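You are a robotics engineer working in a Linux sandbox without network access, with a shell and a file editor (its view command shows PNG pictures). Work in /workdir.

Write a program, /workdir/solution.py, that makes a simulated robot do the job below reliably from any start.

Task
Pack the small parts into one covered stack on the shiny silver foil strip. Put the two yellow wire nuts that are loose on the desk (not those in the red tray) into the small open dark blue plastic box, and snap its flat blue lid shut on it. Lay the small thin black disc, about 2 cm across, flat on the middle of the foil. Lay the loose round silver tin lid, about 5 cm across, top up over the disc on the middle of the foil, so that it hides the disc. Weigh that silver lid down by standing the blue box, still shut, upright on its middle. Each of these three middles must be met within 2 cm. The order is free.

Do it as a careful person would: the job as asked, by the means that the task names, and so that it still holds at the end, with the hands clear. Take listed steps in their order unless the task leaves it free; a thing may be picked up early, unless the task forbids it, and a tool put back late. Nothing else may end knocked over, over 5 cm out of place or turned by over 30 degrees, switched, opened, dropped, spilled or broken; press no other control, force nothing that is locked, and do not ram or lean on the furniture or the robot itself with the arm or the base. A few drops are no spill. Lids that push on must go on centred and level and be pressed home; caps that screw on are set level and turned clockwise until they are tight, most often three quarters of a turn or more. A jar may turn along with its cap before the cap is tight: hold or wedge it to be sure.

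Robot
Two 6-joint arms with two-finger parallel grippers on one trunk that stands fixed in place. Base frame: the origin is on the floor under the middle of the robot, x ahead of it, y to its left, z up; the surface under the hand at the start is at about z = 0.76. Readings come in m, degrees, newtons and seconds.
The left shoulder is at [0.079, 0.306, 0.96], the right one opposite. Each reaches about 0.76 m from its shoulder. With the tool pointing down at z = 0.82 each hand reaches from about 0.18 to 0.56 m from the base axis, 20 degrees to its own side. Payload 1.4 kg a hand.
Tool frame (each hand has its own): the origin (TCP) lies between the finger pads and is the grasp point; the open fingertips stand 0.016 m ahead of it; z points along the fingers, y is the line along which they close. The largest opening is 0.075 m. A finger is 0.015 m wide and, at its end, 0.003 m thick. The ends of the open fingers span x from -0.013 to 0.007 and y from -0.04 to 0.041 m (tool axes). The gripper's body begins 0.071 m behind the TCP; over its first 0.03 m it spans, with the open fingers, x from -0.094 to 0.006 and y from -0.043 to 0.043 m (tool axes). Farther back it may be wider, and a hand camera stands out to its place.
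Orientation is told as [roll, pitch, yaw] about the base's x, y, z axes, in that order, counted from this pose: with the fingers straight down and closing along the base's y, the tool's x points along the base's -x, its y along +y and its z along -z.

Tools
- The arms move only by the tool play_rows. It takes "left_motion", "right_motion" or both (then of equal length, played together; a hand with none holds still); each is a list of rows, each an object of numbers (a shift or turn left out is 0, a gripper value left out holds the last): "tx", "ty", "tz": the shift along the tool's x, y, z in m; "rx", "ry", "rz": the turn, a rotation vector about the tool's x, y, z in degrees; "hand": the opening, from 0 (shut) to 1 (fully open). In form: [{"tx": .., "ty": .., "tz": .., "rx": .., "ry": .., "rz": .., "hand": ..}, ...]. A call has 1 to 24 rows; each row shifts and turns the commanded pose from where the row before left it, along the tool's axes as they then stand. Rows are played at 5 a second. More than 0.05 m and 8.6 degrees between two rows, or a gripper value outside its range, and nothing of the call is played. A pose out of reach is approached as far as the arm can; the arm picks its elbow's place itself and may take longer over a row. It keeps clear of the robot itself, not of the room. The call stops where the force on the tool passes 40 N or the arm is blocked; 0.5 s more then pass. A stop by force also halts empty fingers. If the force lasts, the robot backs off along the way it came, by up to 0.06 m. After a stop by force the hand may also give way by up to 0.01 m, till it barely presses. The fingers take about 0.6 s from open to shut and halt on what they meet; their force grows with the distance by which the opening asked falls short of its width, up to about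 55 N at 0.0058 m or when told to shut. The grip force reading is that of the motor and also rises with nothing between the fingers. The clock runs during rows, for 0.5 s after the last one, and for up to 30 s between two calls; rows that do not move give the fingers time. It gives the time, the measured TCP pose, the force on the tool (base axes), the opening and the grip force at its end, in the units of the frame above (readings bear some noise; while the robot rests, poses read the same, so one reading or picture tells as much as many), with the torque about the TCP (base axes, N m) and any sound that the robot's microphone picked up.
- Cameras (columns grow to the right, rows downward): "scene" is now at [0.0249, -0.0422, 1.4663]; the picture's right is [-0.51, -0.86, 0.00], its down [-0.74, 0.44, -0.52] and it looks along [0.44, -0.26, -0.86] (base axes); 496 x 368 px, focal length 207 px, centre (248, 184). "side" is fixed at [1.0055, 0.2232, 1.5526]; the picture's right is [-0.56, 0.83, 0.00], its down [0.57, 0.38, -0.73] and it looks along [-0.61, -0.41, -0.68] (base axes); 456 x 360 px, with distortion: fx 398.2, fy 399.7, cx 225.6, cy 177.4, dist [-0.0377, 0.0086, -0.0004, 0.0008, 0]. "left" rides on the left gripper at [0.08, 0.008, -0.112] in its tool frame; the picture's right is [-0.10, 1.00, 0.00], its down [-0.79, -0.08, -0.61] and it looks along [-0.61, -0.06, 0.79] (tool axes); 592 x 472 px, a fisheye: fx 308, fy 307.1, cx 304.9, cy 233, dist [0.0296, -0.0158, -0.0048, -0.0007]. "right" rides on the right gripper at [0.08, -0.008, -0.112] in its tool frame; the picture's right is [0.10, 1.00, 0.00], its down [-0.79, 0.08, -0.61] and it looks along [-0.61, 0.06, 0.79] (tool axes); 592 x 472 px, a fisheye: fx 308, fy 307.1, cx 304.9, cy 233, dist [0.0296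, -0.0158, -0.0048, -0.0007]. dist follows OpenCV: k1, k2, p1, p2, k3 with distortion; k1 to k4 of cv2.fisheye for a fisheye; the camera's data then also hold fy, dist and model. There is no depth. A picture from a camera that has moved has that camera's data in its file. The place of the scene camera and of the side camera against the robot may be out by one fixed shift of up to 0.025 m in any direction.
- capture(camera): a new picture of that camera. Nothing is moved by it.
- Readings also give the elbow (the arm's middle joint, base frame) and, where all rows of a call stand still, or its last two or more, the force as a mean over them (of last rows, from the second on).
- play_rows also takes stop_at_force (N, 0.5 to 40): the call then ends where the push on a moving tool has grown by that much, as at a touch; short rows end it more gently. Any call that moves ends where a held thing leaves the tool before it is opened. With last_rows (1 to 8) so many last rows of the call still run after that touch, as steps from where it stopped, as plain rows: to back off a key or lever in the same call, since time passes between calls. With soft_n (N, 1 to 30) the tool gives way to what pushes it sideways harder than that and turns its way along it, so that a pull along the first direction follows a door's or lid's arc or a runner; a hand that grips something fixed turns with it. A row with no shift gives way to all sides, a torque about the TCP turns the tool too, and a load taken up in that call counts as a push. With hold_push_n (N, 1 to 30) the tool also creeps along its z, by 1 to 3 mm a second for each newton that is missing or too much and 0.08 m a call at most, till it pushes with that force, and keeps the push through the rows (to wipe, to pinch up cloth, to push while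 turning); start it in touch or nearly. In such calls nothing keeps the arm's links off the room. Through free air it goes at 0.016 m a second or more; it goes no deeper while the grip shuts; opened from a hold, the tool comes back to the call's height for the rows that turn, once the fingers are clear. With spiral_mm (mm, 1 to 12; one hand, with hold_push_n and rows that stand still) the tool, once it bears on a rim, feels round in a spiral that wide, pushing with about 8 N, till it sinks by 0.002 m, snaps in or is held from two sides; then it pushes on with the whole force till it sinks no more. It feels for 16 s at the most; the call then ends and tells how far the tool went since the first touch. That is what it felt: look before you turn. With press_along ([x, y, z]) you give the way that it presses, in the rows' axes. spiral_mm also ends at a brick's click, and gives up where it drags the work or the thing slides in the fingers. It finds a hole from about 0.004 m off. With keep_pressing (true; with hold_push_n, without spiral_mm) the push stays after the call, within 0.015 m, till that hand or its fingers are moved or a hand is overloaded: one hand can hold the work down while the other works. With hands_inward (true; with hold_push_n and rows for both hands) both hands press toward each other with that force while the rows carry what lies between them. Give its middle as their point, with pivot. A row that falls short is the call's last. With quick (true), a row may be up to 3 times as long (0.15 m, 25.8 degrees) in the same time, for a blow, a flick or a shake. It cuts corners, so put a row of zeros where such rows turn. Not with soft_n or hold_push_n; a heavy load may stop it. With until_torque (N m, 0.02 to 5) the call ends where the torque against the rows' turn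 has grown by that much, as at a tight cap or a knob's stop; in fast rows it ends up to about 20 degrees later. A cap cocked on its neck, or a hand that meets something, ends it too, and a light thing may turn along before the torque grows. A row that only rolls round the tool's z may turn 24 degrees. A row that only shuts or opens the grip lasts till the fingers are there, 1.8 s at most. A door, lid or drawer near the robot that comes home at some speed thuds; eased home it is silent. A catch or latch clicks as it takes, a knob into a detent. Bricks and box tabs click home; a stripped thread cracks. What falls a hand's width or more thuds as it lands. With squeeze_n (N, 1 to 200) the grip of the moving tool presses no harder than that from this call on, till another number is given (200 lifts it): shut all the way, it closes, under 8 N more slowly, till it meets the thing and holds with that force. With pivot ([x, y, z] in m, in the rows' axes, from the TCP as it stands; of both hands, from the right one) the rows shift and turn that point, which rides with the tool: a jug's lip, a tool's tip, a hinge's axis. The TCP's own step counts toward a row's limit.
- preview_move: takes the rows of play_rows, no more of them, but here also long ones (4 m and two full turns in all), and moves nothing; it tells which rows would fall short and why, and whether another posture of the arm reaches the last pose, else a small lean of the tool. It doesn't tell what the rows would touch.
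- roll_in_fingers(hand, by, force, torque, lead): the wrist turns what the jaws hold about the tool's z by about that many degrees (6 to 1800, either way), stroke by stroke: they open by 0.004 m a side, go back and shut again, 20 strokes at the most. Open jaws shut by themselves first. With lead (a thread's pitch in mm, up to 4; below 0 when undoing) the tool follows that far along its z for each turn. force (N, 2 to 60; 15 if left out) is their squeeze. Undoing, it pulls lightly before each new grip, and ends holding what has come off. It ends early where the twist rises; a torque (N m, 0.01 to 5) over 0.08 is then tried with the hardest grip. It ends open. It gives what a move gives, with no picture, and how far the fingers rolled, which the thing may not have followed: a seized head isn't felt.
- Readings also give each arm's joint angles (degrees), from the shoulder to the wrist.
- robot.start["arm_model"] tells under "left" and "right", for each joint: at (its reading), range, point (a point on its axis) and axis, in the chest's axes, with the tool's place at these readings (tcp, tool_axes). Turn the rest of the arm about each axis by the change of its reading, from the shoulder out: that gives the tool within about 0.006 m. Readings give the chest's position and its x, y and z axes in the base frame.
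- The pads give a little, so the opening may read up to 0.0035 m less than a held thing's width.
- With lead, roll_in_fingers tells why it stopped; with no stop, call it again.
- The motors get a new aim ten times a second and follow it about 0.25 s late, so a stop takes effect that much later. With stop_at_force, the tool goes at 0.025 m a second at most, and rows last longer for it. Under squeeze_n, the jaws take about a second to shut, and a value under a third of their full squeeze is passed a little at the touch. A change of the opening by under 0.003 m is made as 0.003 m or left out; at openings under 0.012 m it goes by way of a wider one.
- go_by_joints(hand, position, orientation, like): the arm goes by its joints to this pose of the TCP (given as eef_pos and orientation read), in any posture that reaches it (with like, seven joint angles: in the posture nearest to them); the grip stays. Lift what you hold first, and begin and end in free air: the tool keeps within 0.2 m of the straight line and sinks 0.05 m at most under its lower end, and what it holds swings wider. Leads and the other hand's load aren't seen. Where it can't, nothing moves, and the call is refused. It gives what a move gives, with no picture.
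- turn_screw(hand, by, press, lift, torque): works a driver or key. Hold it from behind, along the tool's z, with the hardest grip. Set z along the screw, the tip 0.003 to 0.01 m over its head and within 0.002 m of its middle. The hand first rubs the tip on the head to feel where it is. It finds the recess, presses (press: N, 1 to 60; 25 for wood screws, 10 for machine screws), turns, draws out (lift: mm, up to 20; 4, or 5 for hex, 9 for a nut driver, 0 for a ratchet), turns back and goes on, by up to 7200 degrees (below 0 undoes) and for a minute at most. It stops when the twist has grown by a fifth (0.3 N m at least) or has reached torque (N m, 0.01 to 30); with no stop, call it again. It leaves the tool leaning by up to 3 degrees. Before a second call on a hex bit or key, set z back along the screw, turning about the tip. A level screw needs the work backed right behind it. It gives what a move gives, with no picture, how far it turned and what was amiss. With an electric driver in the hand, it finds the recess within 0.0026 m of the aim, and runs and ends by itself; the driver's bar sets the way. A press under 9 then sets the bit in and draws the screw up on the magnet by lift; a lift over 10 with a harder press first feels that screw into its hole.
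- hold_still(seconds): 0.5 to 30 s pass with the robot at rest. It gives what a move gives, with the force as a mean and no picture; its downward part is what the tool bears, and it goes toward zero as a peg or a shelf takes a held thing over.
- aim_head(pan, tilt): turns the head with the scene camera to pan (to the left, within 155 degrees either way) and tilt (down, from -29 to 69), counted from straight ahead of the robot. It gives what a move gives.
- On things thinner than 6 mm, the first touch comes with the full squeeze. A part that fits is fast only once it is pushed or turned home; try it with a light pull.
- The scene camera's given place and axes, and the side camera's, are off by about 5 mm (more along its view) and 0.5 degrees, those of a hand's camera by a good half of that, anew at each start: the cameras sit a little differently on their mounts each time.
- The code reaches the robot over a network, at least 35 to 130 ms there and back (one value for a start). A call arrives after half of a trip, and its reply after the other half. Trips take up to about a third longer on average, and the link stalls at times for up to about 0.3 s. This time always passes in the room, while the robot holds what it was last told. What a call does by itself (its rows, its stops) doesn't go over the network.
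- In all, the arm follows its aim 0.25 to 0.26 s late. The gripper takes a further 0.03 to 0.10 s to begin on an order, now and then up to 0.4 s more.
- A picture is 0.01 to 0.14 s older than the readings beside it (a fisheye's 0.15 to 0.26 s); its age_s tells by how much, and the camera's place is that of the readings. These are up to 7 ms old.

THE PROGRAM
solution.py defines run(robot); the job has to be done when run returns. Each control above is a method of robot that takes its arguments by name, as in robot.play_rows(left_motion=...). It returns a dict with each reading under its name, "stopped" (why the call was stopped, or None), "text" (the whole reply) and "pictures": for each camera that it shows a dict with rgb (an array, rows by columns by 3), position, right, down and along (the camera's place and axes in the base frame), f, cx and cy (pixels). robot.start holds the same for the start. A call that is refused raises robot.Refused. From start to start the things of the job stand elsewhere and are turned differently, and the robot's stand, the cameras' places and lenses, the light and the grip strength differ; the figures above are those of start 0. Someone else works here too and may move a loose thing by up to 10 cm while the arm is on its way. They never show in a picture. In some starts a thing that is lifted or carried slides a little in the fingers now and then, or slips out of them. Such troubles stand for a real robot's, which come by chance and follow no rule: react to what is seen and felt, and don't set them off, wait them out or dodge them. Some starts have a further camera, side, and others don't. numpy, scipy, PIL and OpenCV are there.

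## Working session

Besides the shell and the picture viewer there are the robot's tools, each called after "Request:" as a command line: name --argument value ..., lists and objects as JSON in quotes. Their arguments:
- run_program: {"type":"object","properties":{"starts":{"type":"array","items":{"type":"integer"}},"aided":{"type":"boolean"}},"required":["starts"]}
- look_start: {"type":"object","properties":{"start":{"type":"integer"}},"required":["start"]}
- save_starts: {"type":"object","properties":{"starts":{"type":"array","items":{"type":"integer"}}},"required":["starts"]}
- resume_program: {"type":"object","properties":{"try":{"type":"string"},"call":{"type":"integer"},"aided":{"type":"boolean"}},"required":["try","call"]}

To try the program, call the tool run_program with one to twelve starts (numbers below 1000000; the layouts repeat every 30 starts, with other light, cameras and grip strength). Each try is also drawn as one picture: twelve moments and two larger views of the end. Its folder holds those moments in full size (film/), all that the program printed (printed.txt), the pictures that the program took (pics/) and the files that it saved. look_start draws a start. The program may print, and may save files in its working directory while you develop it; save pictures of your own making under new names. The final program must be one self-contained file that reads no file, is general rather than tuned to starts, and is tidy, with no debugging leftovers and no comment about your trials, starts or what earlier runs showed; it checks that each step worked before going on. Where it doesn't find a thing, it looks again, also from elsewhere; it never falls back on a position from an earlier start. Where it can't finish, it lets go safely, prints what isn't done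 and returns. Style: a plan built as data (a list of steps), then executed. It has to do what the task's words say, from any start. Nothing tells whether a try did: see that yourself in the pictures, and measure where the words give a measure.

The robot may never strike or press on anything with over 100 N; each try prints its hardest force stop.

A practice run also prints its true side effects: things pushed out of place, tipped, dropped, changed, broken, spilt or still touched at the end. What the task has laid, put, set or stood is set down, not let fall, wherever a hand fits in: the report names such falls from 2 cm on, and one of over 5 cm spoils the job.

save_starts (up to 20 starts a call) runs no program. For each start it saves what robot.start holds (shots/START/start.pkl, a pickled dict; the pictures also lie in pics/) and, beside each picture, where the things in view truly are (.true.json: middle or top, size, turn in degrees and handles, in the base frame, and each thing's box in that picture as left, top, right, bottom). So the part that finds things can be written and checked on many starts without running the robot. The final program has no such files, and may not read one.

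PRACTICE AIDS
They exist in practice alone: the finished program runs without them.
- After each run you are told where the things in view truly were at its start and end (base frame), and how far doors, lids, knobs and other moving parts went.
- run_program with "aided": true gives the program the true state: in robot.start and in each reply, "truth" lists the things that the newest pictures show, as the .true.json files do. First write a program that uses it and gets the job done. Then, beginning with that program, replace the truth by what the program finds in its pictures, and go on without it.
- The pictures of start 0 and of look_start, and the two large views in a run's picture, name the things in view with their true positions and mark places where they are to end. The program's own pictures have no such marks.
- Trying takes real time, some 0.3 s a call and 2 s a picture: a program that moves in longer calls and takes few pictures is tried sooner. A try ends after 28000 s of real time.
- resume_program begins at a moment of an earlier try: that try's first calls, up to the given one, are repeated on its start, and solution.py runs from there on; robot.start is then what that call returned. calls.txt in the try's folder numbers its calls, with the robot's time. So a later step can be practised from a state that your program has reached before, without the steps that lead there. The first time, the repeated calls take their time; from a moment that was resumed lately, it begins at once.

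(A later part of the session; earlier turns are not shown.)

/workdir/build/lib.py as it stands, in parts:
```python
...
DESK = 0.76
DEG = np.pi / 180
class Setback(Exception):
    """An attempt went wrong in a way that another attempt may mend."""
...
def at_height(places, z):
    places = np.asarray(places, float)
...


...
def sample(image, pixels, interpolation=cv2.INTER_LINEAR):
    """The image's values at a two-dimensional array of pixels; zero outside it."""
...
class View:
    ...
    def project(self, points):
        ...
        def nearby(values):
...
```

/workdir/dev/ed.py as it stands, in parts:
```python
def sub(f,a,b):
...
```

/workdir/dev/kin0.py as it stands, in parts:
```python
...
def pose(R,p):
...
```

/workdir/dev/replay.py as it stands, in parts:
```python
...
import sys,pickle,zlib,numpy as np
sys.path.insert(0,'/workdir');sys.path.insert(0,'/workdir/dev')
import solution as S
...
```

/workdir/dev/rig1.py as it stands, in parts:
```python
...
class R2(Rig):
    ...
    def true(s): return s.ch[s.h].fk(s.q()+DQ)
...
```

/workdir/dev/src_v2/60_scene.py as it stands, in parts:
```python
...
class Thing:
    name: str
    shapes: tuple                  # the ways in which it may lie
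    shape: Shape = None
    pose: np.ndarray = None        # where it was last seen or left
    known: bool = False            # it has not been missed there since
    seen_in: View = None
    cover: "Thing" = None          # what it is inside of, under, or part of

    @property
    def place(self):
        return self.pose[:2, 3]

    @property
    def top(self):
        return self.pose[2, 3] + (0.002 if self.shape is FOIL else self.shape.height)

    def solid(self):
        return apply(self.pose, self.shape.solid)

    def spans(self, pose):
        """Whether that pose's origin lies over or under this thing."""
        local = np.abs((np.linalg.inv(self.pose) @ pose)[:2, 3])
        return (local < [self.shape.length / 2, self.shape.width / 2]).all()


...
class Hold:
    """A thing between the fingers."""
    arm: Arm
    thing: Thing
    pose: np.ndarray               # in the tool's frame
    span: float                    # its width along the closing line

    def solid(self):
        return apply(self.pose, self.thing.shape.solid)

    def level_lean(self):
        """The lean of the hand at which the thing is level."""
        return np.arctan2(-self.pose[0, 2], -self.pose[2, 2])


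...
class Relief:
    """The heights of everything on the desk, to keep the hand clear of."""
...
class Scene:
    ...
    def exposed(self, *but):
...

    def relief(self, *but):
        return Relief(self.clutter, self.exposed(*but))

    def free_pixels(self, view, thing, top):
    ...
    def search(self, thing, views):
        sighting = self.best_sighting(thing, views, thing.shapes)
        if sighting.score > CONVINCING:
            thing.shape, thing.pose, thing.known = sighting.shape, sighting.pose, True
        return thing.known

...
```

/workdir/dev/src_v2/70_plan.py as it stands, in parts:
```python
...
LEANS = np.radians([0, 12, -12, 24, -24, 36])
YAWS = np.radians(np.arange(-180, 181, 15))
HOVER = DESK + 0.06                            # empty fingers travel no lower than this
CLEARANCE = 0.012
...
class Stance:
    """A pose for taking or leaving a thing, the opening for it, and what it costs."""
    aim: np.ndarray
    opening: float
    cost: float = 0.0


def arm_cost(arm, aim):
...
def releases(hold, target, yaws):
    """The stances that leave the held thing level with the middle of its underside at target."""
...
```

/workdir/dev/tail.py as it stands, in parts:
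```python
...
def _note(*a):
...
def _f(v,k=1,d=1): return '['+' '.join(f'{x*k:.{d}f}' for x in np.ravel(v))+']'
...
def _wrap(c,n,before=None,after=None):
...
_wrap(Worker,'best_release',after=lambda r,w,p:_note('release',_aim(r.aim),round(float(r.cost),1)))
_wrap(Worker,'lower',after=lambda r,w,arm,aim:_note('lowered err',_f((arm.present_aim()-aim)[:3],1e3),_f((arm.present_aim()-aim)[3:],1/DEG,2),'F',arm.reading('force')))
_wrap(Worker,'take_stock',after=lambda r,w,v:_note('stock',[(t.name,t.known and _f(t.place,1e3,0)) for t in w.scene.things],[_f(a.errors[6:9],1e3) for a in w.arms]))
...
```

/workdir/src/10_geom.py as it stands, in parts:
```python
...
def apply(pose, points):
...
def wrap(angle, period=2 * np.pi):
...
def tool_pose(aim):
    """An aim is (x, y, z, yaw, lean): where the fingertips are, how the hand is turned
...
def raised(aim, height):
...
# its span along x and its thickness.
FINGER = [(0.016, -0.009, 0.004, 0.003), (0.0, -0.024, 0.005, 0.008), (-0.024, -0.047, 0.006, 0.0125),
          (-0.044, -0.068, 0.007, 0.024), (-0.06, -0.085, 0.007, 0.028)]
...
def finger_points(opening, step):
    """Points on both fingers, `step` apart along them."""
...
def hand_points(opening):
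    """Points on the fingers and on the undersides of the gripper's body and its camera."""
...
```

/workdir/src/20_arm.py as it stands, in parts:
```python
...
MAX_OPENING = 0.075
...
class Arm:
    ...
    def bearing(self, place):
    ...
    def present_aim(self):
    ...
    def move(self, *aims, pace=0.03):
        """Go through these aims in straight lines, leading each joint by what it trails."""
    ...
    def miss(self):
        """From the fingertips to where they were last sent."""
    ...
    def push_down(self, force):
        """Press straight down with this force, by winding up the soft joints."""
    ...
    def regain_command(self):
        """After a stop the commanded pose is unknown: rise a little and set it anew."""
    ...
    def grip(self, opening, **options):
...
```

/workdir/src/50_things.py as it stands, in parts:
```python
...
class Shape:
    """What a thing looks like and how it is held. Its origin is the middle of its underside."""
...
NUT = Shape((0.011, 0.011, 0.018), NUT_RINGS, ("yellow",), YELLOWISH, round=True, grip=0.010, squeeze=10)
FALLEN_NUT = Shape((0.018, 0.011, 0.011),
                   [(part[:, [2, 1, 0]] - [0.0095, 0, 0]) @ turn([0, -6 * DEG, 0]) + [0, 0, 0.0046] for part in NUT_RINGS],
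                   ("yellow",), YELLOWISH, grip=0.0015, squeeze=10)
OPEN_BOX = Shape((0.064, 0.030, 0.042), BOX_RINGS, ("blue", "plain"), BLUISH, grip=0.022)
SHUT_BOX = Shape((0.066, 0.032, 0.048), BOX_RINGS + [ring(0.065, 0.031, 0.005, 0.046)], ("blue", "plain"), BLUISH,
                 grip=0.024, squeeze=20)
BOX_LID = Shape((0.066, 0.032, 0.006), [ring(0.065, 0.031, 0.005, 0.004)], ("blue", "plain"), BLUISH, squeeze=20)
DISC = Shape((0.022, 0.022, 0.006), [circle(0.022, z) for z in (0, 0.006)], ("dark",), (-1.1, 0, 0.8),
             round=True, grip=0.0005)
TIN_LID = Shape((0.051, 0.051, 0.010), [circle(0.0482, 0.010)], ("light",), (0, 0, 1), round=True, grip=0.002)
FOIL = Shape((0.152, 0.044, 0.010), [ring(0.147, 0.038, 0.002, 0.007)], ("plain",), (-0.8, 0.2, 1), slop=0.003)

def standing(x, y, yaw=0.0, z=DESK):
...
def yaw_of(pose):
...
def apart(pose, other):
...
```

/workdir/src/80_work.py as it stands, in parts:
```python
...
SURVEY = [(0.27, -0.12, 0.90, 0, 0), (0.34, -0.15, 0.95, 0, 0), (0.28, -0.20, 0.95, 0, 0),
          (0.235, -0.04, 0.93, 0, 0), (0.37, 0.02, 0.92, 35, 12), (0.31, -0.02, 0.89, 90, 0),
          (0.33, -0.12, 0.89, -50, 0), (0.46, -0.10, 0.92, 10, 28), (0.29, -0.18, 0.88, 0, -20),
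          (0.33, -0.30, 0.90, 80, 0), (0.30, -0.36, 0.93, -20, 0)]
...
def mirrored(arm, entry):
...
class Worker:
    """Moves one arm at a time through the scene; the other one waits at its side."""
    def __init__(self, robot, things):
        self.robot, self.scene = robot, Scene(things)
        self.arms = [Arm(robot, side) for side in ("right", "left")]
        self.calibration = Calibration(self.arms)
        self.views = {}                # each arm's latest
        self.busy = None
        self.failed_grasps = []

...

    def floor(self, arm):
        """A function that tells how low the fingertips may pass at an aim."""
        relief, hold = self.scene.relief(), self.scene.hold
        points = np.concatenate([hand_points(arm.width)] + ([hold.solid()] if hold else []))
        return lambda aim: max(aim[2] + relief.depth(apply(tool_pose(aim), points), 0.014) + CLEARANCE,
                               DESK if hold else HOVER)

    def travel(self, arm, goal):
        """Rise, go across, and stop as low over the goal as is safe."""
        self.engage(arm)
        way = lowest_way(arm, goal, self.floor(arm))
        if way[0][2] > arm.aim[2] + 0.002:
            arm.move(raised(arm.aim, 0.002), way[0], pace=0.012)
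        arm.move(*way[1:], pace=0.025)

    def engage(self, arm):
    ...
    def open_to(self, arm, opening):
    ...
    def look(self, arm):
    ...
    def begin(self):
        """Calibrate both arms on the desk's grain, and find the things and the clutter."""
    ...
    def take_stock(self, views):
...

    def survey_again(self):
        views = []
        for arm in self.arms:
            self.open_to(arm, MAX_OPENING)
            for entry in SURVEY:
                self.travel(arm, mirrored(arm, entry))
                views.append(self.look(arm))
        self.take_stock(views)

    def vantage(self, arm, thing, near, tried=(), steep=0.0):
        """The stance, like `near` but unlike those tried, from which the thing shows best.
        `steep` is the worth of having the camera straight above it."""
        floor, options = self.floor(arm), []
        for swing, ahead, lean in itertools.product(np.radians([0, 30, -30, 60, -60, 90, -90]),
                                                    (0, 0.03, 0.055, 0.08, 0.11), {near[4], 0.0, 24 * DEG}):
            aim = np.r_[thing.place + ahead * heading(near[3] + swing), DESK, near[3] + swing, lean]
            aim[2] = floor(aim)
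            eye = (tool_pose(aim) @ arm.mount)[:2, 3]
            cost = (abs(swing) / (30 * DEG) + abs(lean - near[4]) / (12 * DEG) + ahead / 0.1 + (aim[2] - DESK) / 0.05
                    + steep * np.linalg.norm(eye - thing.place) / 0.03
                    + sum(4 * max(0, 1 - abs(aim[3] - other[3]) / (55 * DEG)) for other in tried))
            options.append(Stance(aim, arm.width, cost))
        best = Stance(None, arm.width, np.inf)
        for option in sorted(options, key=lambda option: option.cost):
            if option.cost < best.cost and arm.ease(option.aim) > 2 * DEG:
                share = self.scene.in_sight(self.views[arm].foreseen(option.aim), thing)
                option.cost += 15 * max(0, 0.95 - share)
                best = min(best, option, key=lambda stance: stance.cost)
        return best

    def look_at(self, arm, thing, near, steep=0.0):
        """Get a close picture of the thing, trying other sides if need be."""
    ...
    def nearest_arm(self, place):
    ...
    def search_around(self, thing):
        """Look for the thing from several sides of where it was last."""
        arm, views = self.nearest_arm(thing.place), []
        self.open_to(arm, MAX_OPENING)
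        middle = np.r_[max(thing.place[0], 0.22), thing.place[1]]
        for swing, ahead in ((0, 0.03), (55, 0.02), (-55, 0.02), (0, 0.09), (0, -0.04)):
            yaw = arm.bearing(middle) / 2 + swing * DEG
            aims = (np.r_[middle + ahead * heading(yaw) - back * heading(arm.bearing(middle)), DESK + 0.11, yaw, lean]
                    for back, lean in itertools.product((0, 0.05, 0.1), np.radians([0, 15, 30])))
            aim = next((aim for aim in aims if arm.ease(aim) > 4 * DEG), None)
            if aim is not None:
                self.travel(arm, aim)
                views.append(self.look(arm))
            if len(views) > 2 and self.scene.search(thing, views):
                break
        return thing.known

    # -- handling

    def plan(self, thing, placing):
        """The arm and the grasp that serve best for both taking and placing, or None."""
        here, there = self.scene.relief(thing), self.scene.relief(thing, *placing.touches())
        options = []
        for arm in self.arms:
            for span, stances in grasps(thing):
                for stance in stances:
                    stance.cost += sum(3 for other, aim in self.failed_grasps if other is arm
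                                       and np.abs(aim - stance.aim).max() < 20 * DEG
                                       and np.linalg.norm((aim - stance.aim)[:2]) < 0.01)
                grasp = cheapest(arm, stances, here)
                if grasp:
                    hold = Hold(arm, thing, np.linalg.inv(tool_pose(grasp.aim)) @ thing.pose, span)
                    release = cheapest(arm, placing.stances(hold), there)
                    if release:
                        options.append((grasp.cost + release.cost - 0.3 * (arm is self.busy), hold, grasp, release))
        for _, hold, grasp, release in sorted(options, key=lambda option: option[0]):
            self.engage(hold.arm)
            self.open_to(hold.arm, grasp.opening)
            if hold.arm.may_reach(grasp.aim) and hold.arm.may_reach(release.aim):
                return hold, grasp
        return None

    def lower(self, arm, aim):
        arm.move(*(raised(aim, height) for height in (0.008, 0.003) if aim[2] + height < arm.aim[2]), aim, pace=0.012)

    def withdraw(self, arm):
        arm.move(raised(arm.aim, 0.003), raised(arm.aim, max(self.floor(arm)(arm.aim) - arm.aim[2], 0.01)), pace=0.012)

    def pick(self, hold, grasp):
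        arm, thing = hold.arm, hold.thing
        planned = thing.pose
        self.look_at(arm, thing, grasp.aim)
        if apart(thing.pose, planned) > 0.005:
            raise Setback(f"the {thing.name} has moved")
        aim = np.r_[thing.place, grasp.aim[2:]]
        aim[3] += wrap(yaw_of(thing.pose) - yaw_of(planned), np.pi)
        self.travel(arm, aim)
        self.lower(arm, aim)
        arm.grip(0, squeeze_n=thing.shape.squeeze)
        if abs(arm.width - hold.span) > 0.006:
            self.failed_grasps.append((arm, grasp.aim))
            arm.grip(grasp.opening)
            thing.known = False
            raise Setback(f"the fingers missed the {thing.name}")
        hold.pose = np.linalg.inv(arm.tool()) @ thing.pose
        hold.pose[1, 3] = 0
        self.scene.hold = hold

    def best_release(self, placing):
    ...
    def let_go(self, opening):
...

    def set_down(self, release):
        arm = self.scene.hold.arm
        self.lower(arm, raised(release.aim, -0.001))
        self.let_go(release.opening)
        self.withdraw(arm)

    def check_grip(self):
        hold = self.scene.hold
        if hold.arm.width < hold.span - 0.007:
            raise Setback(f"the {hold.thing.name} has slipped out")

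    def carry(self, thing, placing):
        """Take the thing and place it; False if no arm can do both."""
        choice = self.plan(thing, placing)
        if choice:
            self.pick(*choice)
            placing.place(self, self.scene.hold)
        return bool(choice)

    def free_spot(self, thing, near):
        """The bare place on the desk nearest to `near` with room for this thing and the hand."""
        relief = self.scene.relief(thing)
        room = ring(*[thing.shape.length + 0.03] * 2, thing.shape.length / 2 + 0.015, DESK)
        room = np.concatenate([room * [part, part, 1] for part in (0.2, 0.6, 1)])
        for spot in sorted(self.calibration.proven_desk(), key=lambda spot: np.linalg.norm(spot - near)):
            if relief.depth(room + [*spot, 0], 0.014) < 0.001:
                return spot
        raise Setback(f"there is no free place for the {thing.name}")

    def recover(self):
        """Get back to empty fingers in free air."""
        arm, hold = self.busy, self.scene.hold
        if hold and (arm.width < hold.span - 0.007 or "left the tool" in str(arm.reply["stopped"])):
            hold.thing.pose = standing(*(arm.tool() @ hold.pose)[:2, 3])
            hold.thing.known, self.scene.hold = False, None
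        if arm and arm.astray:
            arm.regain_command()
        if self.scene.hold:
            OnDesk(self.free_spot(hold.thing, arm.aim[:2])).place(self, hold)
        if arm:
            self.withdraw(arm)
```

```bash
cd /workdir; cat > /tmp/e.py <<'EOF'
import sys;sys.path.insert(0,'/workdir/dev')
from ed import sub
sub('10_geom.py','''FINGER = [(0.016, -0.009, 0.004, 0.003), (0.0, -0.024, 0.005, 0.008), (-0.024, -0.047, 0.006, 0.0125),''',
'''FINGER = [(0.016, -0.008, 0.0065, 0.003), (0.0, -0.023, 0.007, 0.008), (-0.024, -0.047, 0.007, 0.0125),''')
sub('50_things.py','FOIL = Shape((0.152, 0.044, 0.010)','FOIL = Shape((0.152, 0.044, 0.025)')
sub('50_things.py','round=True, grip=0.0005)','round=True, grip=0.001)')
sub('60_scene.py','''    span: float                    # its width along the closing line
''','''    span: float                    # its width along the closing line
    placings: int = 0              # how often it has been tried to place it from this grip
''')
sub('60_scene.py','''    cover: "Thing" = None          # what it is inside of, under, or part of
''','''    cover: "Thing" = None          # what it is inside of, or part of
    searches: int = 0              # how often it has been sought in vain
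''')
sub('60_scene.py','''    def relief(self, *but):
        return Relief(self.clutter, self.exposed(*but))
''','''    def missing(self):
        return [thing for thing in self.things if not thing.known and not thing.cover]

    def pile(self, thing):
        """The thing and those that lie under or on it."""
        return [other for other in self.exposed() if other.spans(thing.pose) or thing.spans(other.pose)]

    def relief(self, *but):
        return Relief(self.clutter, self.exposed(*but))
''')
sub('60_scene.py','''            thing.shape, thing.pose, thing.known = sighting.shape, sighting.pose, True
''','''            thing.shape, thing.pose, thing.known, thing.searches = sighting.shape, sighting.pose, True, 0
''')
sub('70_plan.py','''    cost: float = 0.0
''','''    cost: float = 0.0
    entry: np.ndarray = None       # an aim to pass on the way down, where that is not straight
''')
s=open('/workdir/src/80_work.py').read()
def rep(a,b):
    global s
    assert s.count(a)==1,a
    s=s.replace(a,b)
def between(a,b,new):
    global s
    i=s.index(a);j=s.index(b,i) if b else len(s)
    s=s[:i]+new+s[j:]
between('    def floor(','    def travel(','''    def floor(self, arm):
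        """A function that tells how low the fingertips may pass at an aim. A load is carried low,
        unless something stands in an unknown place."""
        relief, hold = self.scene.relief(), self.scene.hold
        points = np.concatenate([hand_points(arm.width)] + ([hold.solid()] if hold else []))
        least = DESK if hold and not self.scene.missing() else HOVER

        def floor(aim):
            placed = apply(tool_pose(aim), points)
            return aim[2] + max(relief.depth(placed, 0.014) + CLEARANCE, least - placed[:, 2].min())
        return floor

''')
between('    def survey_again(','    def vantage(','''    def survey_again(self):
        if self.scene.hold:
            self.put_away()
        views = []
        for arm in self.arms:
            self.open_to(arm, MAX_OPENING)
            for entry in SURVEY:
                self.travel(arm, mirrored(arm, entry))
                views.append(self.look(arm))
        self.take_stock(views)

''')
rep('''        arm, views = self.nearest_arm(thing.place), []
        self.open_to(arm, MAX_OPENING)
''','''        arm, views = self.busy if self.scene.hold else self.nearest_arm(thing.place), []
        if not self.scene.hold:
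            self.open_to(arm, MAX_OPENING)
''')
rep('''        return thing.known

    # -- handling
''','''        return thing.known

    def locate(self, thing):
        thing.searches += 1
        if thing.pose is None or not self.search_around(thing):
            self.survey_again()

    # -- handling
''')
rep('''        here, there = self.scene.relief(thing), self.scene.relief(thing, *placing.touches())''',
'''        here, there = self.scene.relief(*self.scene.pile(thing)), self.scene.relief(thing, *placing.touches())''')
between('    def lower(','    def withdraw(','''    def lower(self, arm, aim, pace=0.012):
        """Come down gently to the aim; a hand that stays high has met something."""
        steps = [raised(aim, height) for height in (0.008, 0.003) if aim[2] + height < arm.aim[2]]
        arm.move(*steps, aim, pace=pace)
        for _ in range(3):
            if -0.006 < arm.miss()[2] < -0.0013 or np.linalg.norm(arm.miss()[:2]) > 0.002:
                arm.move(aim, aim)
        if arm.miss()[2] < -0.005:
            raise Setback("the hand has met something on its way down")

''')
rep('''        aim[3] += wrap(yaw_of(thing.pose) - yaw_of(planned), np.pi)
''','''        aim[3] += wrap(yaw_of(thing.pose) - yaw_of(planned), np.pi)
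        self.tried_grasps.append((arm, grasp.aim))
''')
rep('''            self.failed_grasps.append((arm, grasp.aim))
''','')
rep('''        hold.pose = np.linalg.inv(arm.tool()) @ thing.pose
''','''        self.tried_grasps.clear()
        askew = wrap(yaw_of(thing.pose) - arm.present_aim()[3], np.pi / 2)     # the fingers have turned it square
        hold.pose = np.linalg.inv(arm.tool()) @ thing.pose @ standing(0, 0, -askew, 0)
''')
s=s.replace('failed_grasps','tried_grasps')
between('    def set_down(','    def check_grip(','''    def set_down(self, release):
        arm = self.scene.hold.arm
        self.lower(arm, raised(release.aim, -0.001), pace=0.005)
        self.let_go(release.opening)
        self.withdraw(arm)

''')
between('    def carry(','    def free_spot(','''    def carry(self, thing, placing):
        """Take the thing, unless it is in the hand already, and place it; False if no arm can do both."""
        if not self.scene.hold:
            choice = self.plan(thing, placing)
            if not choice:
                return False
            self.pick(*choice)
        self.scene.hold.placings += 1
        placing.place(self, self.scene.hold)
        return True

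''')
between('    def recover(',None,'''    def put_away(self):
        """Set down what the hand holds on a free place nearby."""
        hold = self.scene.hold
        OnDesk(self.free_spot(hold.thing, hold.arm.aim[:2])).place(self, hold)

    def recover(self):
        """Take note of a lost load, and bring the hand back into free air."""
        arm, hold = self.busy, self.scene.hold
        if hold and (arm.width < hold.span - 0.007 or "left the tool" in str(arm.reply["stopped"])):
            hold.thing.pose = standing(*(arm.tool() @ hold.pose)[:2, 3])
            hold.thing.known, self.scene.hold = False, None
        if arm and arm.astray:
            arm.regain_command()
        if arm:
            self.withdraw(arm)

''')
open('/workdir/src/80_work.py','w').write(s)
EOF
python3 /tmp/e.py
cat > src/85_place.py <<'EOF'

# ---------------------------------------------------------------- ways of placing

class OnDesk:
    """Set a thing down on a bare spot."""

    def __init__(self, spot):
        self.spot = spot

    def touches(self):
        return []

    def stances(self, hold):
        return releases(hold, np.r_[self.spot, DESK], YAWS)

    def place(self, worker, hold):
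        release = worker.best_release(self)
        worker.travel(hold.arm, release.aim)
        worker.set_down(release)


class OnTop:
    """Set a thing down on the middle of another one."""
    TOLERANCE = 0.01

    def __init__(self, scene, base):
        self.scene, self.base = scene, base

    def touches(self):
        return self.scene.pile(self.base)

    def level(self):
        return self.base.top

    def stances(self, hold):
        return releases(hold, np.r_[self.base.place, self.level()], YAWS)

    def approach(self, worker, hold):
        """Take a fresh look at the base, and bring the load over it."""
        worker.look_at(hold.arm, self.base, worker.best_release(self).aim)
        release = worker.best_release(self)
        worker.travel(hold.arm, release.aim if release.entry is None else release.entry)
        worker.check_grip()
        return release

    def place(self, worker, hold):
        release = self.approach(worker, hold)
        worker.set_down(release)
        worker.look_at(hold.arm, hold.thing, release.aim)

    def locate(self, worker, thing):
        worker.locate(thing)

    def done(self, thing):
        return (thing in self.scene.exposed() and self.base.known
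                and apart(thing.pose, self.base.pose) < self.TOLERANCE and abs(thing.pose[2, 3] - self.level()) < 0.004)


class Over(OnTop):
    """Set a hollow lid down so that it hides another thing."""
    TOLERANCE = 0.008

    def level(self):
        return self.base.pose[2, 3]


class SnapOn(OnTop):
    """Press a lid onto its box until it snaps."""

    def stances(self, hold):
        askew = yaw_of(tool_pose([0, 0, 0, 0, hold.level_lean()]) @ hold.pose)
        yaws = wrap(yaw_of(self.base.pose) - askew, np.pi) + np.array([-np.pi, 0, np.pi])
        return releases(hold, np.r_[self.base.place, self.level()], yaws)

    def place(self, worker, hold):
        arm, box = hold.arm, self.base
        release = self.approach(worker, hold)
        self.seat(arm, release.aim)
        if not self.press(arm):
            raise Setback(f"the {hold.thing.name} did not snap shut")
        box.shape, box.shapes, hold.thing.cover = SHUT_BOX, (SHUT_BOX,), box
        worker.let_go(release.opening)
        worker.withdraw(arm)
        worker.look_at(arm, box, release.aim)

    def seat(self, arm, aim):
        """Lay the lid on the rim, again and again until it lies true."""
        for _ in range(6):
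            arm.move(raised(aim, 0.005), raised(aim, 0.004), pace=0.012)
            arm.move(raised(aim, 0.001), aim)
            if np.linalg.norm(arm.miss()[:2]) < 0.0008:
                break

    def press(self, arm):
        snapped = False
        for force in (8, 16, 24):
            arm.push_down(force)
            snapped = "snap" in str(arm.reply.get("heard"))
            if snapped:
                break
        arm.push_down(1)
        return snapped

    def done(self, thing):
        return thing.cover is self.base


class Inside(OnTop):
    """Lower a nut into the open box, as deep as the fingers go, and leave it at a free end."""
    ROOM = np.array([0.056, 0.025])           # of the box's opening, less a margin
    FLOOR = 0.004
    OPENING = 0.0122
    FALL = 0.016                              # the fingers go no deeper than leaves the nut this far to drop

    def contents(self):
        return [thing for thing in self.scene.things if thing.cover is self.base]

    def stances(self, hold):
        box, stances = self.base, []
        taken = np.mean([thing.pose[0, 3] for thing in self.contents()] or [0])
        for quarter, lean in itertools.product(range(-4, 5), LEANS):
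            tool = tool_pose([0, 0, 0, quarter * np.pi / 2, lean])
            load = apply(tool, hold.solid())
            points = np.r_[apply(tool, finger_points(self.OPENING, 0.001)), load]
            enough = box.shape.height - self.FLOOR + load[:, 2].min() - self.FALL
            for depth in np.arange(enough, 0.003, -0.001):
                sunk = points[points[:, 2] < depth, :2]
                low, high = -self.ROOM / 2 - sunk.min(0), self.ROOM / 2 - sunk.max(0)
                if (low <= high).all():
                    along = max(np.clip([-0.016, 0.016], low[0], high[0]), key=lambda x: abs(x - taken))
                    places = np.array([[along, (low[1] + high[1]) / 2, box.shape.height - depth],
                                       [along, 0, box.shape.height]])
                    aim, entry = (np.r_[place, yaw_of(box.pose) + quarter * np.pi / 2, lean]
                                  for place in apply(box.pose, places))
                    cost = (enough - depth + max(0, 0.016 - abs(along - taken))) / 0.002
                    stances.append(Stance(aim, self.OPENING, cost, entry))
                    break
        return stances

    def place(self, worker, hold):
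        arm, nut = hold.arm, hold.thing
        release = self.approach(worker, hold)
        worker.lower(arm, raised(release.entry, -0.001))
        worker.lower(arm, release.aim)
        worker.let_go(release.opening)
        nut.known = False
        arm.grip(0)                           # shut fingers cannot catch on the walls
        if arm.width > 0.004:
            arm.grip(release.opening)
        worker.withdraw(arm)
        if not self.find_inside(worker, arm, nut, release.aim):
            raise Setback(f"the {nut.name} does not show in the box")

    def find_inside(self, worker, arm, nut, near):
        """Look down into the box and count the nuts: one to each yellow patch, two to a large one."""
        box, cell = self.base, 0.0005
        view = worker.look_at(arm, box, near, steep=3.0)
        places = at_height(np.mgrid[-0.03:0.03:cell, -0.013:0.013:cell].transpose(1, 2, 0), 0.012)
        yellow = sample(view.masks["warm"], view.project(apply(box.pose, places)), cv2.INTER_NEAREST)
        areas = cv2.connectedComponentsWithStats(yellow)[2][1:, cv2.CC_STAT_AREA] * cell ** 2
        if (areas > 25e-6).sum() + (areas > 220e-6).sum() > len(self.contents()):
            nut.known, nut.cover = True, box
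            nut.pose = standing(*places[yellow > 0, :2].mean(0), 0, self.FLOOR)
        return nut.known

    def locate(self, worker, nut):
        """A nut that went missing near the box may have dropped into it."""
        box = self.base
        if nut.pose is not None and box.known and apart(nut.pose, box.pose) < 0.05:
            arm = worker.nearest_arm(box.place)
            yaw = arm.bearing(box.place) + wrap(yaw_of(box.pose) - arm.bearing(box.place), np.pi)
            if self.find_inside(worker, arm, nut, np.r_[box.pose[:3, 3], yaw, 0]):
                return
        worker.locate(nut)

    def done(self, thing):
        return thing.cover is self.base

EOF
cat > src/90_job.py <<'EOF'

# ---------------------------------------------------------------- the job

THINGS = {                                     # in the order in which they are sought
    "blue box": (OPEN_BOX,),
    "blue lid": (BOX_LID,),
    "tin lid": (TIN_LID,),
    "black disc": (DISC,),
    "first wire nut": (NUT, FALLEN_NUT),
    "second wire nut": (NUT, FALLEN_NUT),
    "foil": (FOIL,),
}

PLAN = [                                       # thing, way of placing it, where
    ("first wire nut", Inside, "blue box"),
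    ("second wire nut", Inside, "blue box"),
    ("blue lid", SnapOn, "blue box"),
    ("black disc", OnTop, "foil"),
    ("tin lid", Over, "black disc"),
    ("blue box", OnTop, "tin lid"),
]
ATTEMPTS = 10                                  # at each step
SEARCHES = 2                                   # for a thing, before it is given up
MIDDLE = np.array([0.33, 0.0])                 # both hands reach here


@dataclass(eq=False)
class Step:
    thing: Thing
    placing: OnTop
    attempts: int = 0

    def done(self):
        return self.placing.done(self.thing)

    def open(self):
        return not self.done() and self.attempts < ATTEMPTS


def find_missing(worker, steps, step):
    """Seek whatever is not where it was: the step's own things, and the others once."""
    needed = (step.placing.base, step.thing)
    for thing in worker.scene.missing():
        if not thing.known and thing.searches < (SEARCHES if thing in needed else 1):
            seeker = step.placing if thing is step.thing else OnTop
            seeker.locate(step.placing, worker, thing) if seeker is OnTop else seeker.locate(worker, thing)
    for thing in needed:
        if not thing.known:
            raise Setback(f"the {thing.name} was not found")


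def attempt(worker, steps, step):
    scene, thing, base = worker.scene, step.thing, step.placing.base
    find_missing(worker, steps, step)
    if step.done():
        return
    if scene.hold and (scene.hold.thing is not thing or scene.hold.placings > 2):
        worker.put_away()
    later = [other.thing for other in steps[steps.index(step) + 1:]]
    blocking = [other for other in scene.exposed(thing, base) if other in later and other.top > base.top
                and (other in scene.pile(base) or other in scene.pile(thing) and other.top > thing.top)]
    if blocking and not scene.hold:
        moved = max(blocking, key=lambda other: other.top)
        worker.carry(moved, OnDesk(worker.free_spot(moved, MIDDLE)))
    elif not worker.carry(thing, step.placing):
        worker.carry(thing, OnDesk(worker.free_spot(thing, MIDDLE)))


def run(robot):
    things = {name: Thing(name, shapes) for name, shapes in THINGS.items()}
    worker = Worker(robot, list(things.values()))
    steps = [Step(things[name], way(worker.scene, things[base])) for name, way, base in PLAN]
    worker.begin()
    while step := next((step for step in steps if step.open()), None):
        step.attempts += 1
        try:
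            attempt(worker, steps, step)
        except Setback as setback:
            print("Setback:", setback)
            worker.recover()
    worker.engage(None)
    for step in steps:
        if not step.done():
            print("Not done:", step.thing.name)
EOF
python3 - <<'EOF'
import sys;sys.path.insert(0,'/workdir/dev')
from ed import sub
sub('90_job.py','''            seeker = step.placing if thing is step.thing else OnTop
            seeker.locate(step.placing, worker, thing) if seeker is OnTop else seeker.locate(worker, thing)
''','''            if thing is step.thing:
                step.placing.locate(worker, thing)
            else:
                worker.locate(thing)
''')
sub('/workdir/dev/tail.py',"after=lambda r,w,arm,aim:","after=lambda r,w,arm,aim,**k:")
sub('/workdir/dev/tail.py',"_N=[0]\n","""_wrap(SnapOn,'seat',after=lambda r,s,arm,aim:_note('seated',_f(-arm.miss(),1e3),_f((arm.present_aim()-aim)[3:],1/DEG,2)))
_cc=cv2.connectedComponentsWithStats
def _cc2(m,*a,**k):
    r=_cc(m,*a,**k);_note('blobs',r[2][1:,4]//4);return r
cv2.connectedComponentsWithStats=_cc2
""")
EOF
./mk.sh dev/tail.py
```

```text
1763 solution.py
```

Request:
run_program --starts '[0,3,4,5]' --aided true

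```text
start 0: the program ran to its end; ended at 471 s after 311 calls; force stops 0; side effects: none; picture: runs/018_start0/film.png
truly, at the start (base frame, m): yellow wire nut middle [0.392, 0.072, 0.769], turned -41.0 degrees; blue pill box middle [0.376, -0.158, 0.781], turned -135.0 degrees; yellow wire nut middle [0.291, -0.127, 0.769], turned -74.0 degrees; lens cap middle [0.326, -0.078, 0.763], turned -115.0 degrees; antistatic bag middle [0.208, -0.123, 0.767], its own corners [[0.245, -0.056, 0.761], [0.144, -0.163, 0.76], [0.171, -0.188, 0.771], [0.271, -0.083, 0.774]], 100% lying open; wide screw tin lid middle [0.29, -0.021, 0.765], turned -135.0 degrees; blue pill box lid middle [0.24, -0.212, 0.763], turned -135.0 degrees; extension cord middle [0.314, -0.408, 0.766]; screw bag middle [0.413, -0.287, 0.765], its own corners [[0.37, -0.264, 0.765], [0.389, -0.33, 0.764], [0.453, -0.31, 0.765], [0.434, -0.246, 0.766]], 100% lying open; mounting screw middle [0.41, -0.3, 0.762], turned -27.0 degrees; mounting screw middle [0.413, -0.29, 0.763], turned -32.0 degrees; mounting screw middle [0.417, -0.28, 0.763], turned -39.0 degrees; long screwdriver middle [0.427, -0.385, 0.771], turned 22.0 degrees; clamp strap middle [0.467, -0.313, 0.785], slid to 0.0001 (shut 0.002, open 0.0); white dimmer knob middle [0.508, -0.259, 0.814], turned to -0.0 degrees (shut 0.0, open 300.0); wire stripper middle [0.421, -0.422, 0.765], turned 23.0 degrees
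truly, at the end (base frame, m): yellow wire nut middle [0.376, -0.163, 0.769], turned -38.0 degrees; blue pill box middle [0.376, -0.159, 0.781], turned -135.0 degrees; yellow wire nut middle [0.385, -0.149, 0.773], turned -58.0 degrees; lens cap middle [0.21, -0.123, 0.765], turned -102.0 degrees; antistatic bag middle [0.21, -0.127, 0.764], its own corners [[0.246, -0.059, 0.767], [0.144, -0.165, 0.764], [0.172, -0.192, 0.767], [0.274, -0.087, 0.767]], 100% lying open; wide screw tin lid middle [0.279, -0.182, 0.765], turned -165.0 degrees; extension cord middle [0.314, -0.408, 0.766]; long screwdriver middle [0.427, -0.385, 0.771], turned 22.0 degrees; extension cord middle [0.189, -0.476, 0.764]; wire stripper middle [0.421, -0.422, 0.765], turned 23.0 degrees; wire stripper handle middle [0.408, -0.449, 0.765], turned to 0.0 degrees (shut 0.0, open 18.0); spinner wheel middle [0.408, -0.501, 0.767], turned to -0.0 degrees (shut 0.0, open 360.0); fidget spinner middle [0.408, -0.501, 0.767], turned -31.0 degrees; screw bag middle [0.413, -0.287, 0.765], its own corners [[0.37, -0.264, 0.765], [0.389, -0.33, 0.764], [0.453, -0.31, 0.765], [0.434, -0.246, 0.766]], 100% lying open; blue wire spool middle [0.407, -0.551, 0.78], turned -135.0 degrees; cord label card middle [0.361, -0.564, 0.76], its own corners [[0.361, -0.515, 0.76], [0.311, -0.558, 0.76], [0.36, -0.614, 0.76], [0.41, -0.57, 0.76]], 100% lying open
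truly, parts that move: clamp strap slides from 2 (shut) to 0 (open) mm: 0.1 at the start, 0.1 to 0.1 on the way, 0.1 at the end; white dimmer knob turns from 0 (shut) to 300 (open) degrees: -0 at the start, -0 to -0 on the way, -0 at the end; wire stripper handle turns from 0 (shut) to 18 (open) degrees: 0 at the start, 0 to 0 on the way, 0 at the end; spinner wheel turns from 0 (shut) to 360 (open) degrees: -0 at the start, -0 to -0 on the way, -0 at the end; second plate screw turns from 1080 (shut) to 0 (open) degrees: 1080 at the start, 1080 to 1080 on the way, 1080 at the end; first plate screw turns from 1080 (shut) to 0 (open) degrees: 1080 at the start, 1080 to 1080 on the way, 1080 at the end; near clamp screw turns from 720 (shut) to 0 (open) degrees: 0 at the start, 0 to 0 on the way, 0 at the end; far clamp screw turns from 720 (shut) to 0 (open) degrees: 0 at the start, 0 to 0 on the way, 0 at the end
Setback: the black disc is not where it was
Setback: the right arm was stopped: out of reach
Setback: the black disc was not found
Setback: the black disc was not found
Setback: the black disc was not found
Setback: the black disc was not found
Setback: the black disc was not found
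Setback: the black disc was not found
Setback: the black disc was not found
Setback: the black disc was not found
Setback: the black disc was not found
CRASH .012)
    ~~~~~~~~^^^^^^^^^^^^^^^^^^^^^^^^^^^^^^^^^^^^^^^^^^^^^^^^^^^^^^^^^^^^^^^^^^^^^^^^^^^^^^^^^^^^^^^^^^^^^^^^^^^^^^^
  File "solution.py", line 269, in move
    self.play(poses)
    ~~~~~~~~~^^^^^^^
  File "solution.py", line 249, in play
    raise Setback(f"the {self.side} arm was stopped: {self.reply['stopped'] or 'out of reach'}")
<run_path>.Setback: the left arm was stopped: out of reach

start 3: the program ran to its end; ended at 504 s after 331 calls; force stops 0; side effects: wide tin/cap is still touched; picture: runs/018_start3/film.png
truly, at the start (base frame, m): yellow wire nut middle [0.31, 0.19, 0.769], turned 159.0 degrees; blue pill box middle [0.357, -0.072, 0.781], turned -90.0 degrees; yellow wire nut middle [0.354, 0.078, 0.769], turned -69.0 degrees; lens cap middle [0.297, 0.119, 0.763], turned 17.0 degrees; antistatic bag middle [0.234, -0.14, 0.767], its own corners [[0.213, -0.066, 0.761], [0.217, -0.214, 0.76], [0.254, -0.212, 0.771], [0.25, -0.067, 0.774]], 100% lying open; wide screw tin lid middle [0.22, -0.01, 0.765], turned -90.0 degrees; blue pill box lid middle [0.32, -0.18, 0.763], turned -90.0 degrees; screw bag middle [0.495, -0.111, 0.765], its own corners [[0.448, -0.125, 0.765], [0.509, -0.158, 0.764], [0.54, -0.099, 0.765], [0.481, -0.067, 0.766]], 100% lying open; white dimmer knob middle [0.542, -0.024, 0.814], turned to -0.0 degrees (shut 0.0, open 300.0); white dimmer middle [0.542, -0.024, 0.793], turned -82.0 degrees; extension cord middle [0.51, -0.266, 0.766]; white metal box middle [0.543, -0.032, 0.78], turned -82.0 degrees; long screwdriver middle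 [0.574, -0.17, 0.771], turned 67.0 degrees; loyalty card middle [0.474, 0.064, 0.76], turned -101.0 degrees; black patch cable middle [0.433, 0.291, 0.763]; wire stripper middle [0.596, -0.201, 0.765], turned 68.0 degrees
truly, at the end (base frame, m): yellow wire nut middle [0.355, -0.057, 0.773], turned 99.0 degrees; blue pill box middle [0.355, -0.072, 0.781], turned -90.0 degrees; yellow wire nut middle [0.361, -0.087, 0.773], turned -107.0 degrees; lens cap middle [0.235, -0.134, 0.765], turned -57.0 degrees; antistatic bag middle [0.235, -0.138, 0.764], its own corners [[0.211, -0.065, 0.767], [0.217, -0.212, 0.767], [0.256, -0.21, 0.767], [0.25, -0.064, 0.767]], 100% lying open; wide screw tin lid middle [0.253, -0.144, 0.874], turned -167.0 degrees; blue pill box lid middle [0.355, -0.072, 0.805], turned -90.0 degrees; narrow screw tin lid middle [0.25, 0.45, 0.793], turned -90.0 degrees; narrow screw tin middle [0.25, 0.45, 0.777], turned -90.0 degrees; wide screw tin middle [0.332, 0.43, 0.779], turned 104.0 degrees; screw bag middle [0.495, -0.111, 0.765], its own corners [[0.448, -0.125, 0.765], [0.509, -0.158, 0.764], [0.54, -0.099, 0.765], [0.481, -0.067, 0.766]], 100% lying open; mounting screw middle [0.493, -0.103, 0.763], turned 6.0 degrees; mounting screw middle [0.497, -0.113, 0.763], turned 13.0 degrees; mounting screw middle [0.502, -0.122, 0.762], turned 18.0 degrees; black patch cable middle [0.433, 0.291, 0.763]; extension cord middle [0.51, -0.266, 0.766]
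truly, parts that move: white dimmer knob turns from 0 (shut) to 300 (open) degrees: -0 at the start, -0 to -0 on the way, -0 at the end; clamp strap slides from 2 (shut) to 0 (open) mm: 0.1 at the start, 0.1 to 0.1 on the way, 0.1 at the end; second plate screw turns from 1080 (shut) to 0 (open) degrees: 1080 at the start, 1080 to 1080 on the way, 1080 at the end; near clamp screw turns from 720 (shut) to 0 (open) degrees: 0 at the start, 0 to 0 on the way, 0 at the end; first plate screw turns from 1080 (shut) to 0 (open) degrees: 1080 at the start, 1080 to 1080 on the way, 1080 at the end; wire stripper handle turns from 0 (shut) to 18 (open) degrees: 0 at the start, 0 to 0 on the way, 0 at the end
Setback: the second wire nut has moved
Setback: the black disc is not where it was
Setback: the black disc was not found
Setback: the black disc is not where it was
CRASH ~~~~~~~~^^^^^^^
  File "solution.py", line 245, in play
    self.note(self.robot.play_rows(**{self.side + "_motion": self.rows_through(part)}))
              ~~~~~~~~~~~~~~~~~~~~^^^^^^^^^^^^^^^^^^^^^^^^^^^^^^^^^^^^^^^^^^^^^^^^^^^^
  File "solution.py", line 1708, in g
    if len(_LOG)>_CAP: raise KeyboardInterrupt('cap')
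                       ^^^^^^^^^^^^^^^^^^^^^^^^^^^^^^
KeyboardInterrupt: cap

start 4: the program ran to its end; ended at 503 s after 331 calls; force stops 0; side effects: none; picture: runs/018_start4/film.png
truly, at the start (base frame, m): yellow wire nut middle [0.334, 0.272, 0.769], turned 0.0 degrees; blue pill box middle [0.328, -0.079, 0.781], turned -90.0 degrees; yellow wire nut middle [0.383, 0.143, 0.769], turned 88.0 degrees; lens cap middle [0.374, -0.025, 0.763], turned -84.0 degrees; antistatic bag middle [0.234, -0.14, 0.767], its own corners [[0.213, -0.066, 0.761], [0.217, -0.214, 0.76], [0.254, -0.212, 0.771], [0.25, -0.067, 0.774]], 100% lying open; wide screw tin lid middle [0.22, -0.01, 0.765], turned -90.0 degrees; blue pill box lid middle [0.32, -0.18, 0.763], turned -90.0 degrees; screw bag middle [0.495, -0.111, 0.765], its own corners [[0.448, -0.125, 0.765], [0.509, -0.158, 0.764], [0.54, -0.099, 0.765], [0.481, -0.067, 0.766]], 100% lying open; black patch cable middle [0.433, 0.291, 0.763]; wide screw tin middle [0.357, 0.373, 0.779], turned 93.0 degrees; white dimmer knob middle [0.542, -0.024, 0.814], turned to -0.0 degrees (shut 0.0, open 300.0); loyalty card middle [0.474, 0.064, 0.76], turned -101.0 degrees; desk display middle [0.516, 0.245, 0.81], turned -34.0 degrees; white dimmer middle [0.542, -0.024, 0.793], turned -82.0 degrees; plastic vial middle [0.513, 0.158, 0.764], turned -86.0 degrees; white metal box middle [0.543, -0.032, 0.78], turned -82.0 degrees
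truly, at the end (base frame, m): yellow wire nut middle [0.331, -0.094, 0.773], turned -7.0 degrees; blue pill box middle [0.328, -0.079, 0.781], turned -91.0 degrees; yellow wire nut middle [0.328, -0.063, 0.773], turned 26.0 degrees; lens cap middle [0.234, -0.137, 0.765], turned -84.0 degrees; antistatic bag middle [0.236, -0.14, 0.764], its own corners [[0.212, -0.067, 0.767], [0.218, -0.214, 0.766], [0.257, -0.212, 0.767], [0.251, -0.067, 0.767]], 100% lying open; wide screw tin lid middle [0.22, -0.01, 0.765], turned -90.0 degrees; wide screw tin middle [0.357, 0.373, 0.779], turned 93.0 degrees; black patch cable middle [0.433, 0.291, 0.763]; extension cord middle [0.47, -0.403, 0.764]; desk display middle [0.516, 0.245, 0.81], turned -34.0 degrees; narrow screw tin lid middle [0.25, 0.45, 0.793], turned -90.0 degrees; plastic vial middle [0.513, 0.158, 0.764], turned -86.0 degrees; narrow screw tin middle [0.25, 0.45, 0.777], turned -90.0 degrees; loyalty card middle [0.474, 0.064, 0.76], turned -101.0 degrees; blue pill box lid middle [0.328, -0.079, 0.805], turned -90.0 degrees; extension cord middle [0.51, -0.266, 0.766]
truly, parts that move: white dimmer knob turns from 0 (shut) to 300 (open) degrees: -0 at the start, -0 to -0 on the way, -0 at the end; clamp strap slides from 2 (shut) to 0 (open) mm: 0.1 at the start, 0.1 to 0.1 on the way, 0.1 at the end; second plate screw turns from 1080 (shut) to 0 (open) degrees: 1080 at the start, 1080 to 1080 on the way, 1080 at the end; near clamp screw turns from 720 (shut) to 0 (open) degrees: 0 at the start, 0 to 0 on the way, 0 at the end; first plate screw turns from 1080 (shut) to 0 (open) degrees: 1080 at the start, 1080 to 1080 on the way, 1080 at the end
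Setback: the black disc is not where it was
Setback: the black disc was not found
CRASH ~~~~~~~~^^^^^^^
  File "solution.py", line 245, in play
    self.note(self.robot.play_rows(**{self.side + "_motion": self.rows_through(part)}))
              ~~~~~~~~~~~~~~~~~~~~^^^^^^^^^^^^^^^^^^^^^^^^^^^^^^^^^^^^^^^^^^^^^^^^^^^^
  File "solution.py", line 1708, in g
    if len(_LOG)>_CAP: raise KeyboardInterrupt('cap')
                       ^^^^^^^^^^^^^^^^^^^^^^^^^^^^^^
KeyboardInterrupt: cap

start 5: the program ran to its end; ended at 397 s after 271 calls; force stops 0; side effects: none; picture: runs/018_start5/film.png
truly, at the start (base frame, m): yellow wire nut middle [0.523, 0.009, 0.769], turned -131.0 degrees; blue pill box middle [0.343, -0.1, 0.781], turned -135.0 degrees; yellow wire nut middle [0.33, -0.05, 0.769], turned -65.0 degrees; lens cap middle [0.393, -0.048, 0.763], turned 52.0 degrees; antistatic bag middle [0.208, -0.123, 0.767], its own corners [[0.245, -0.056, 0.761], [0.144, -0.163, 0.76], [0.171, -0.188, 0.771], [0.271, -0.083, 0.774]], 100% lying open; wide screw tin lid middle [0.29, -0.021, 0.765], turned -135.0 degrees; screw bag middle [0.413, -0.287, 0.765], its own corners [[0.37, -0.264, 0.765], [0.389, -0.33, 0.764], [0.453, -0.31, 0.765], [0.434, -0.246, 0.766]], 100% lying open; mounting screw middle [0.417, -0.28, 0.763], turned -39.0 degrees; clamp strap middle [0.467, -0.313, 0.785], slid to 0.0001 (shut 0.002, open 0.0); white dimmer knob middle [0.508, -0.259, 0.814], turned to -0.0 degrees (shut 0.0, open 300.0); long screwdriver middle [0.427, -0.385, 0.771], turned 22.0 degrees; extension cord middle [0.314, -0.408, 0.766]; blue pill box lid middle [0.24, -0.212, 0.763], turned -135.0 degrees; white dimmer middle [0.508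, -0.259, 0.793], turned -127.0 degrees; wire stripper middle [0.421, -0.422, 0.765], turned 23.0 degrees; white metal box middle [0.503, -0.265, 0.78], turned -127.0 degrees
truly, at the end (base frame, m): yellow wire nut middle [0.219, -0.232, 0.783], turned -127.0 degrees; blue pill box middle [0.233, -0.221, 0.791], turned -150.0 degrees; yellow wire nut middle [0.245, -0.214, 0.783], turned -156.0 degrees; lens cap middle [0.211, -0.122, 0.765], turned 27.0 degrees; antistatic bag middle [0.21, -0.124, 0.764], its own corners [[0.246, -0.057, 0.767], [0.144, -0.162, 0.766], [0.172, -0.189, 0.767], [0.273, -0.085, 0.767]], 100% lying open; wide screw tin lid middle [0.237, -0.221, 0.765], turned -151.0 degrees; extension cord middle [0.314, -0.408, 0.766]; long screwdriver middle [0.427, -0.385, 0.771], turned 22.0 degrees; extension cord middle [0.189, -0.476, 0.764]; blue pill box lid middle [0.233, -0.221, 0.815], turned -151.0 degrees; wire stripper middle [0.421, -0.422, 0.765], turned 23.0 degrees; wire stripper handle middle [0.408, -0.449, 0.765], turned to 0.0 degrees (shut 0.0, open 18.0); spinner wheel middle [0.408, -0.501, 0.767], turned to -0.0 degrees (shut 0.0, open 360.0); fidget spinner middle [0.408, -0.501, 0.767], turned -31.0 degrees; screw bag middle [0.413, -0.287, 0.765], its own corners [[0.37, -0.264, 0.765], [0.389, -0.33, 0.764], [0.453, -0.31, 0.765], [0.434, -0.246, 0.766]], 100% lying open; blue wire spool middle [0.407, -0.551, 0.78], turned -135.0 degrees
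truly, parts that move: clamp strap slides from 2 (shut) to 0 (open) mm: 0.1 at the start, 0.1 to 0.1 on the way, 0.1 at the end; white dimmer knob turns from 0 (shut) to 300 (open) degrees: -0 at the start, -0 to -0 on the way, -0 at the end; wire stripper handle turns from 0 (shut) to 18 (open) degrees: 0 at the start, 0 to 0 on the way, 0 at the end; spinner wheel turns from 0 (shut) to 360 (open) degrees: -0 at the start, -0 to -0 on the way, -0 at the end; second plate screw turns from 1080 (shut) to 0 (open) degrees: 1080 at the start, 1080 to 1080 on the way, 1080 at the end; first plate screw turns from 1080 (shut) to 0 (open) degrees: 1080 at the start, 1080 to 1080 on the way, 1080 at the end; near clamp screw turns from 720 (shut) to 0 (open) degrees: 0 at the start, 0 to 0 on the way, 0 at the end; far clamp screw turns from 720 (shut) to 0 (open) degrees: 0 at the start, 0 to 0 on the way, 0 at the end
Setback: the black disc is not where it was
Setback: the hand has met something on its way down
Setback: the hand has met something on its way down
Setback: the black disc was not found
Setback: the black disc was not found
Setback: the black disc was not found
Setback: the black disc was not found
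Setback: the black disc was not found
Setback: the black disc was not found
Setback: the black disc was not found
Setback: the black disc was not found
Setback: the black disc was not found
Setback: the black disc was not found
Setback: the black disc was not found
Setback: the black disc was not found
Setback: the black disc was not found
Setback: the black disc was not found
Setback: the black disc was not found
Setback: the black disc was not found
Not done: black disc
Not done: tin lid
```

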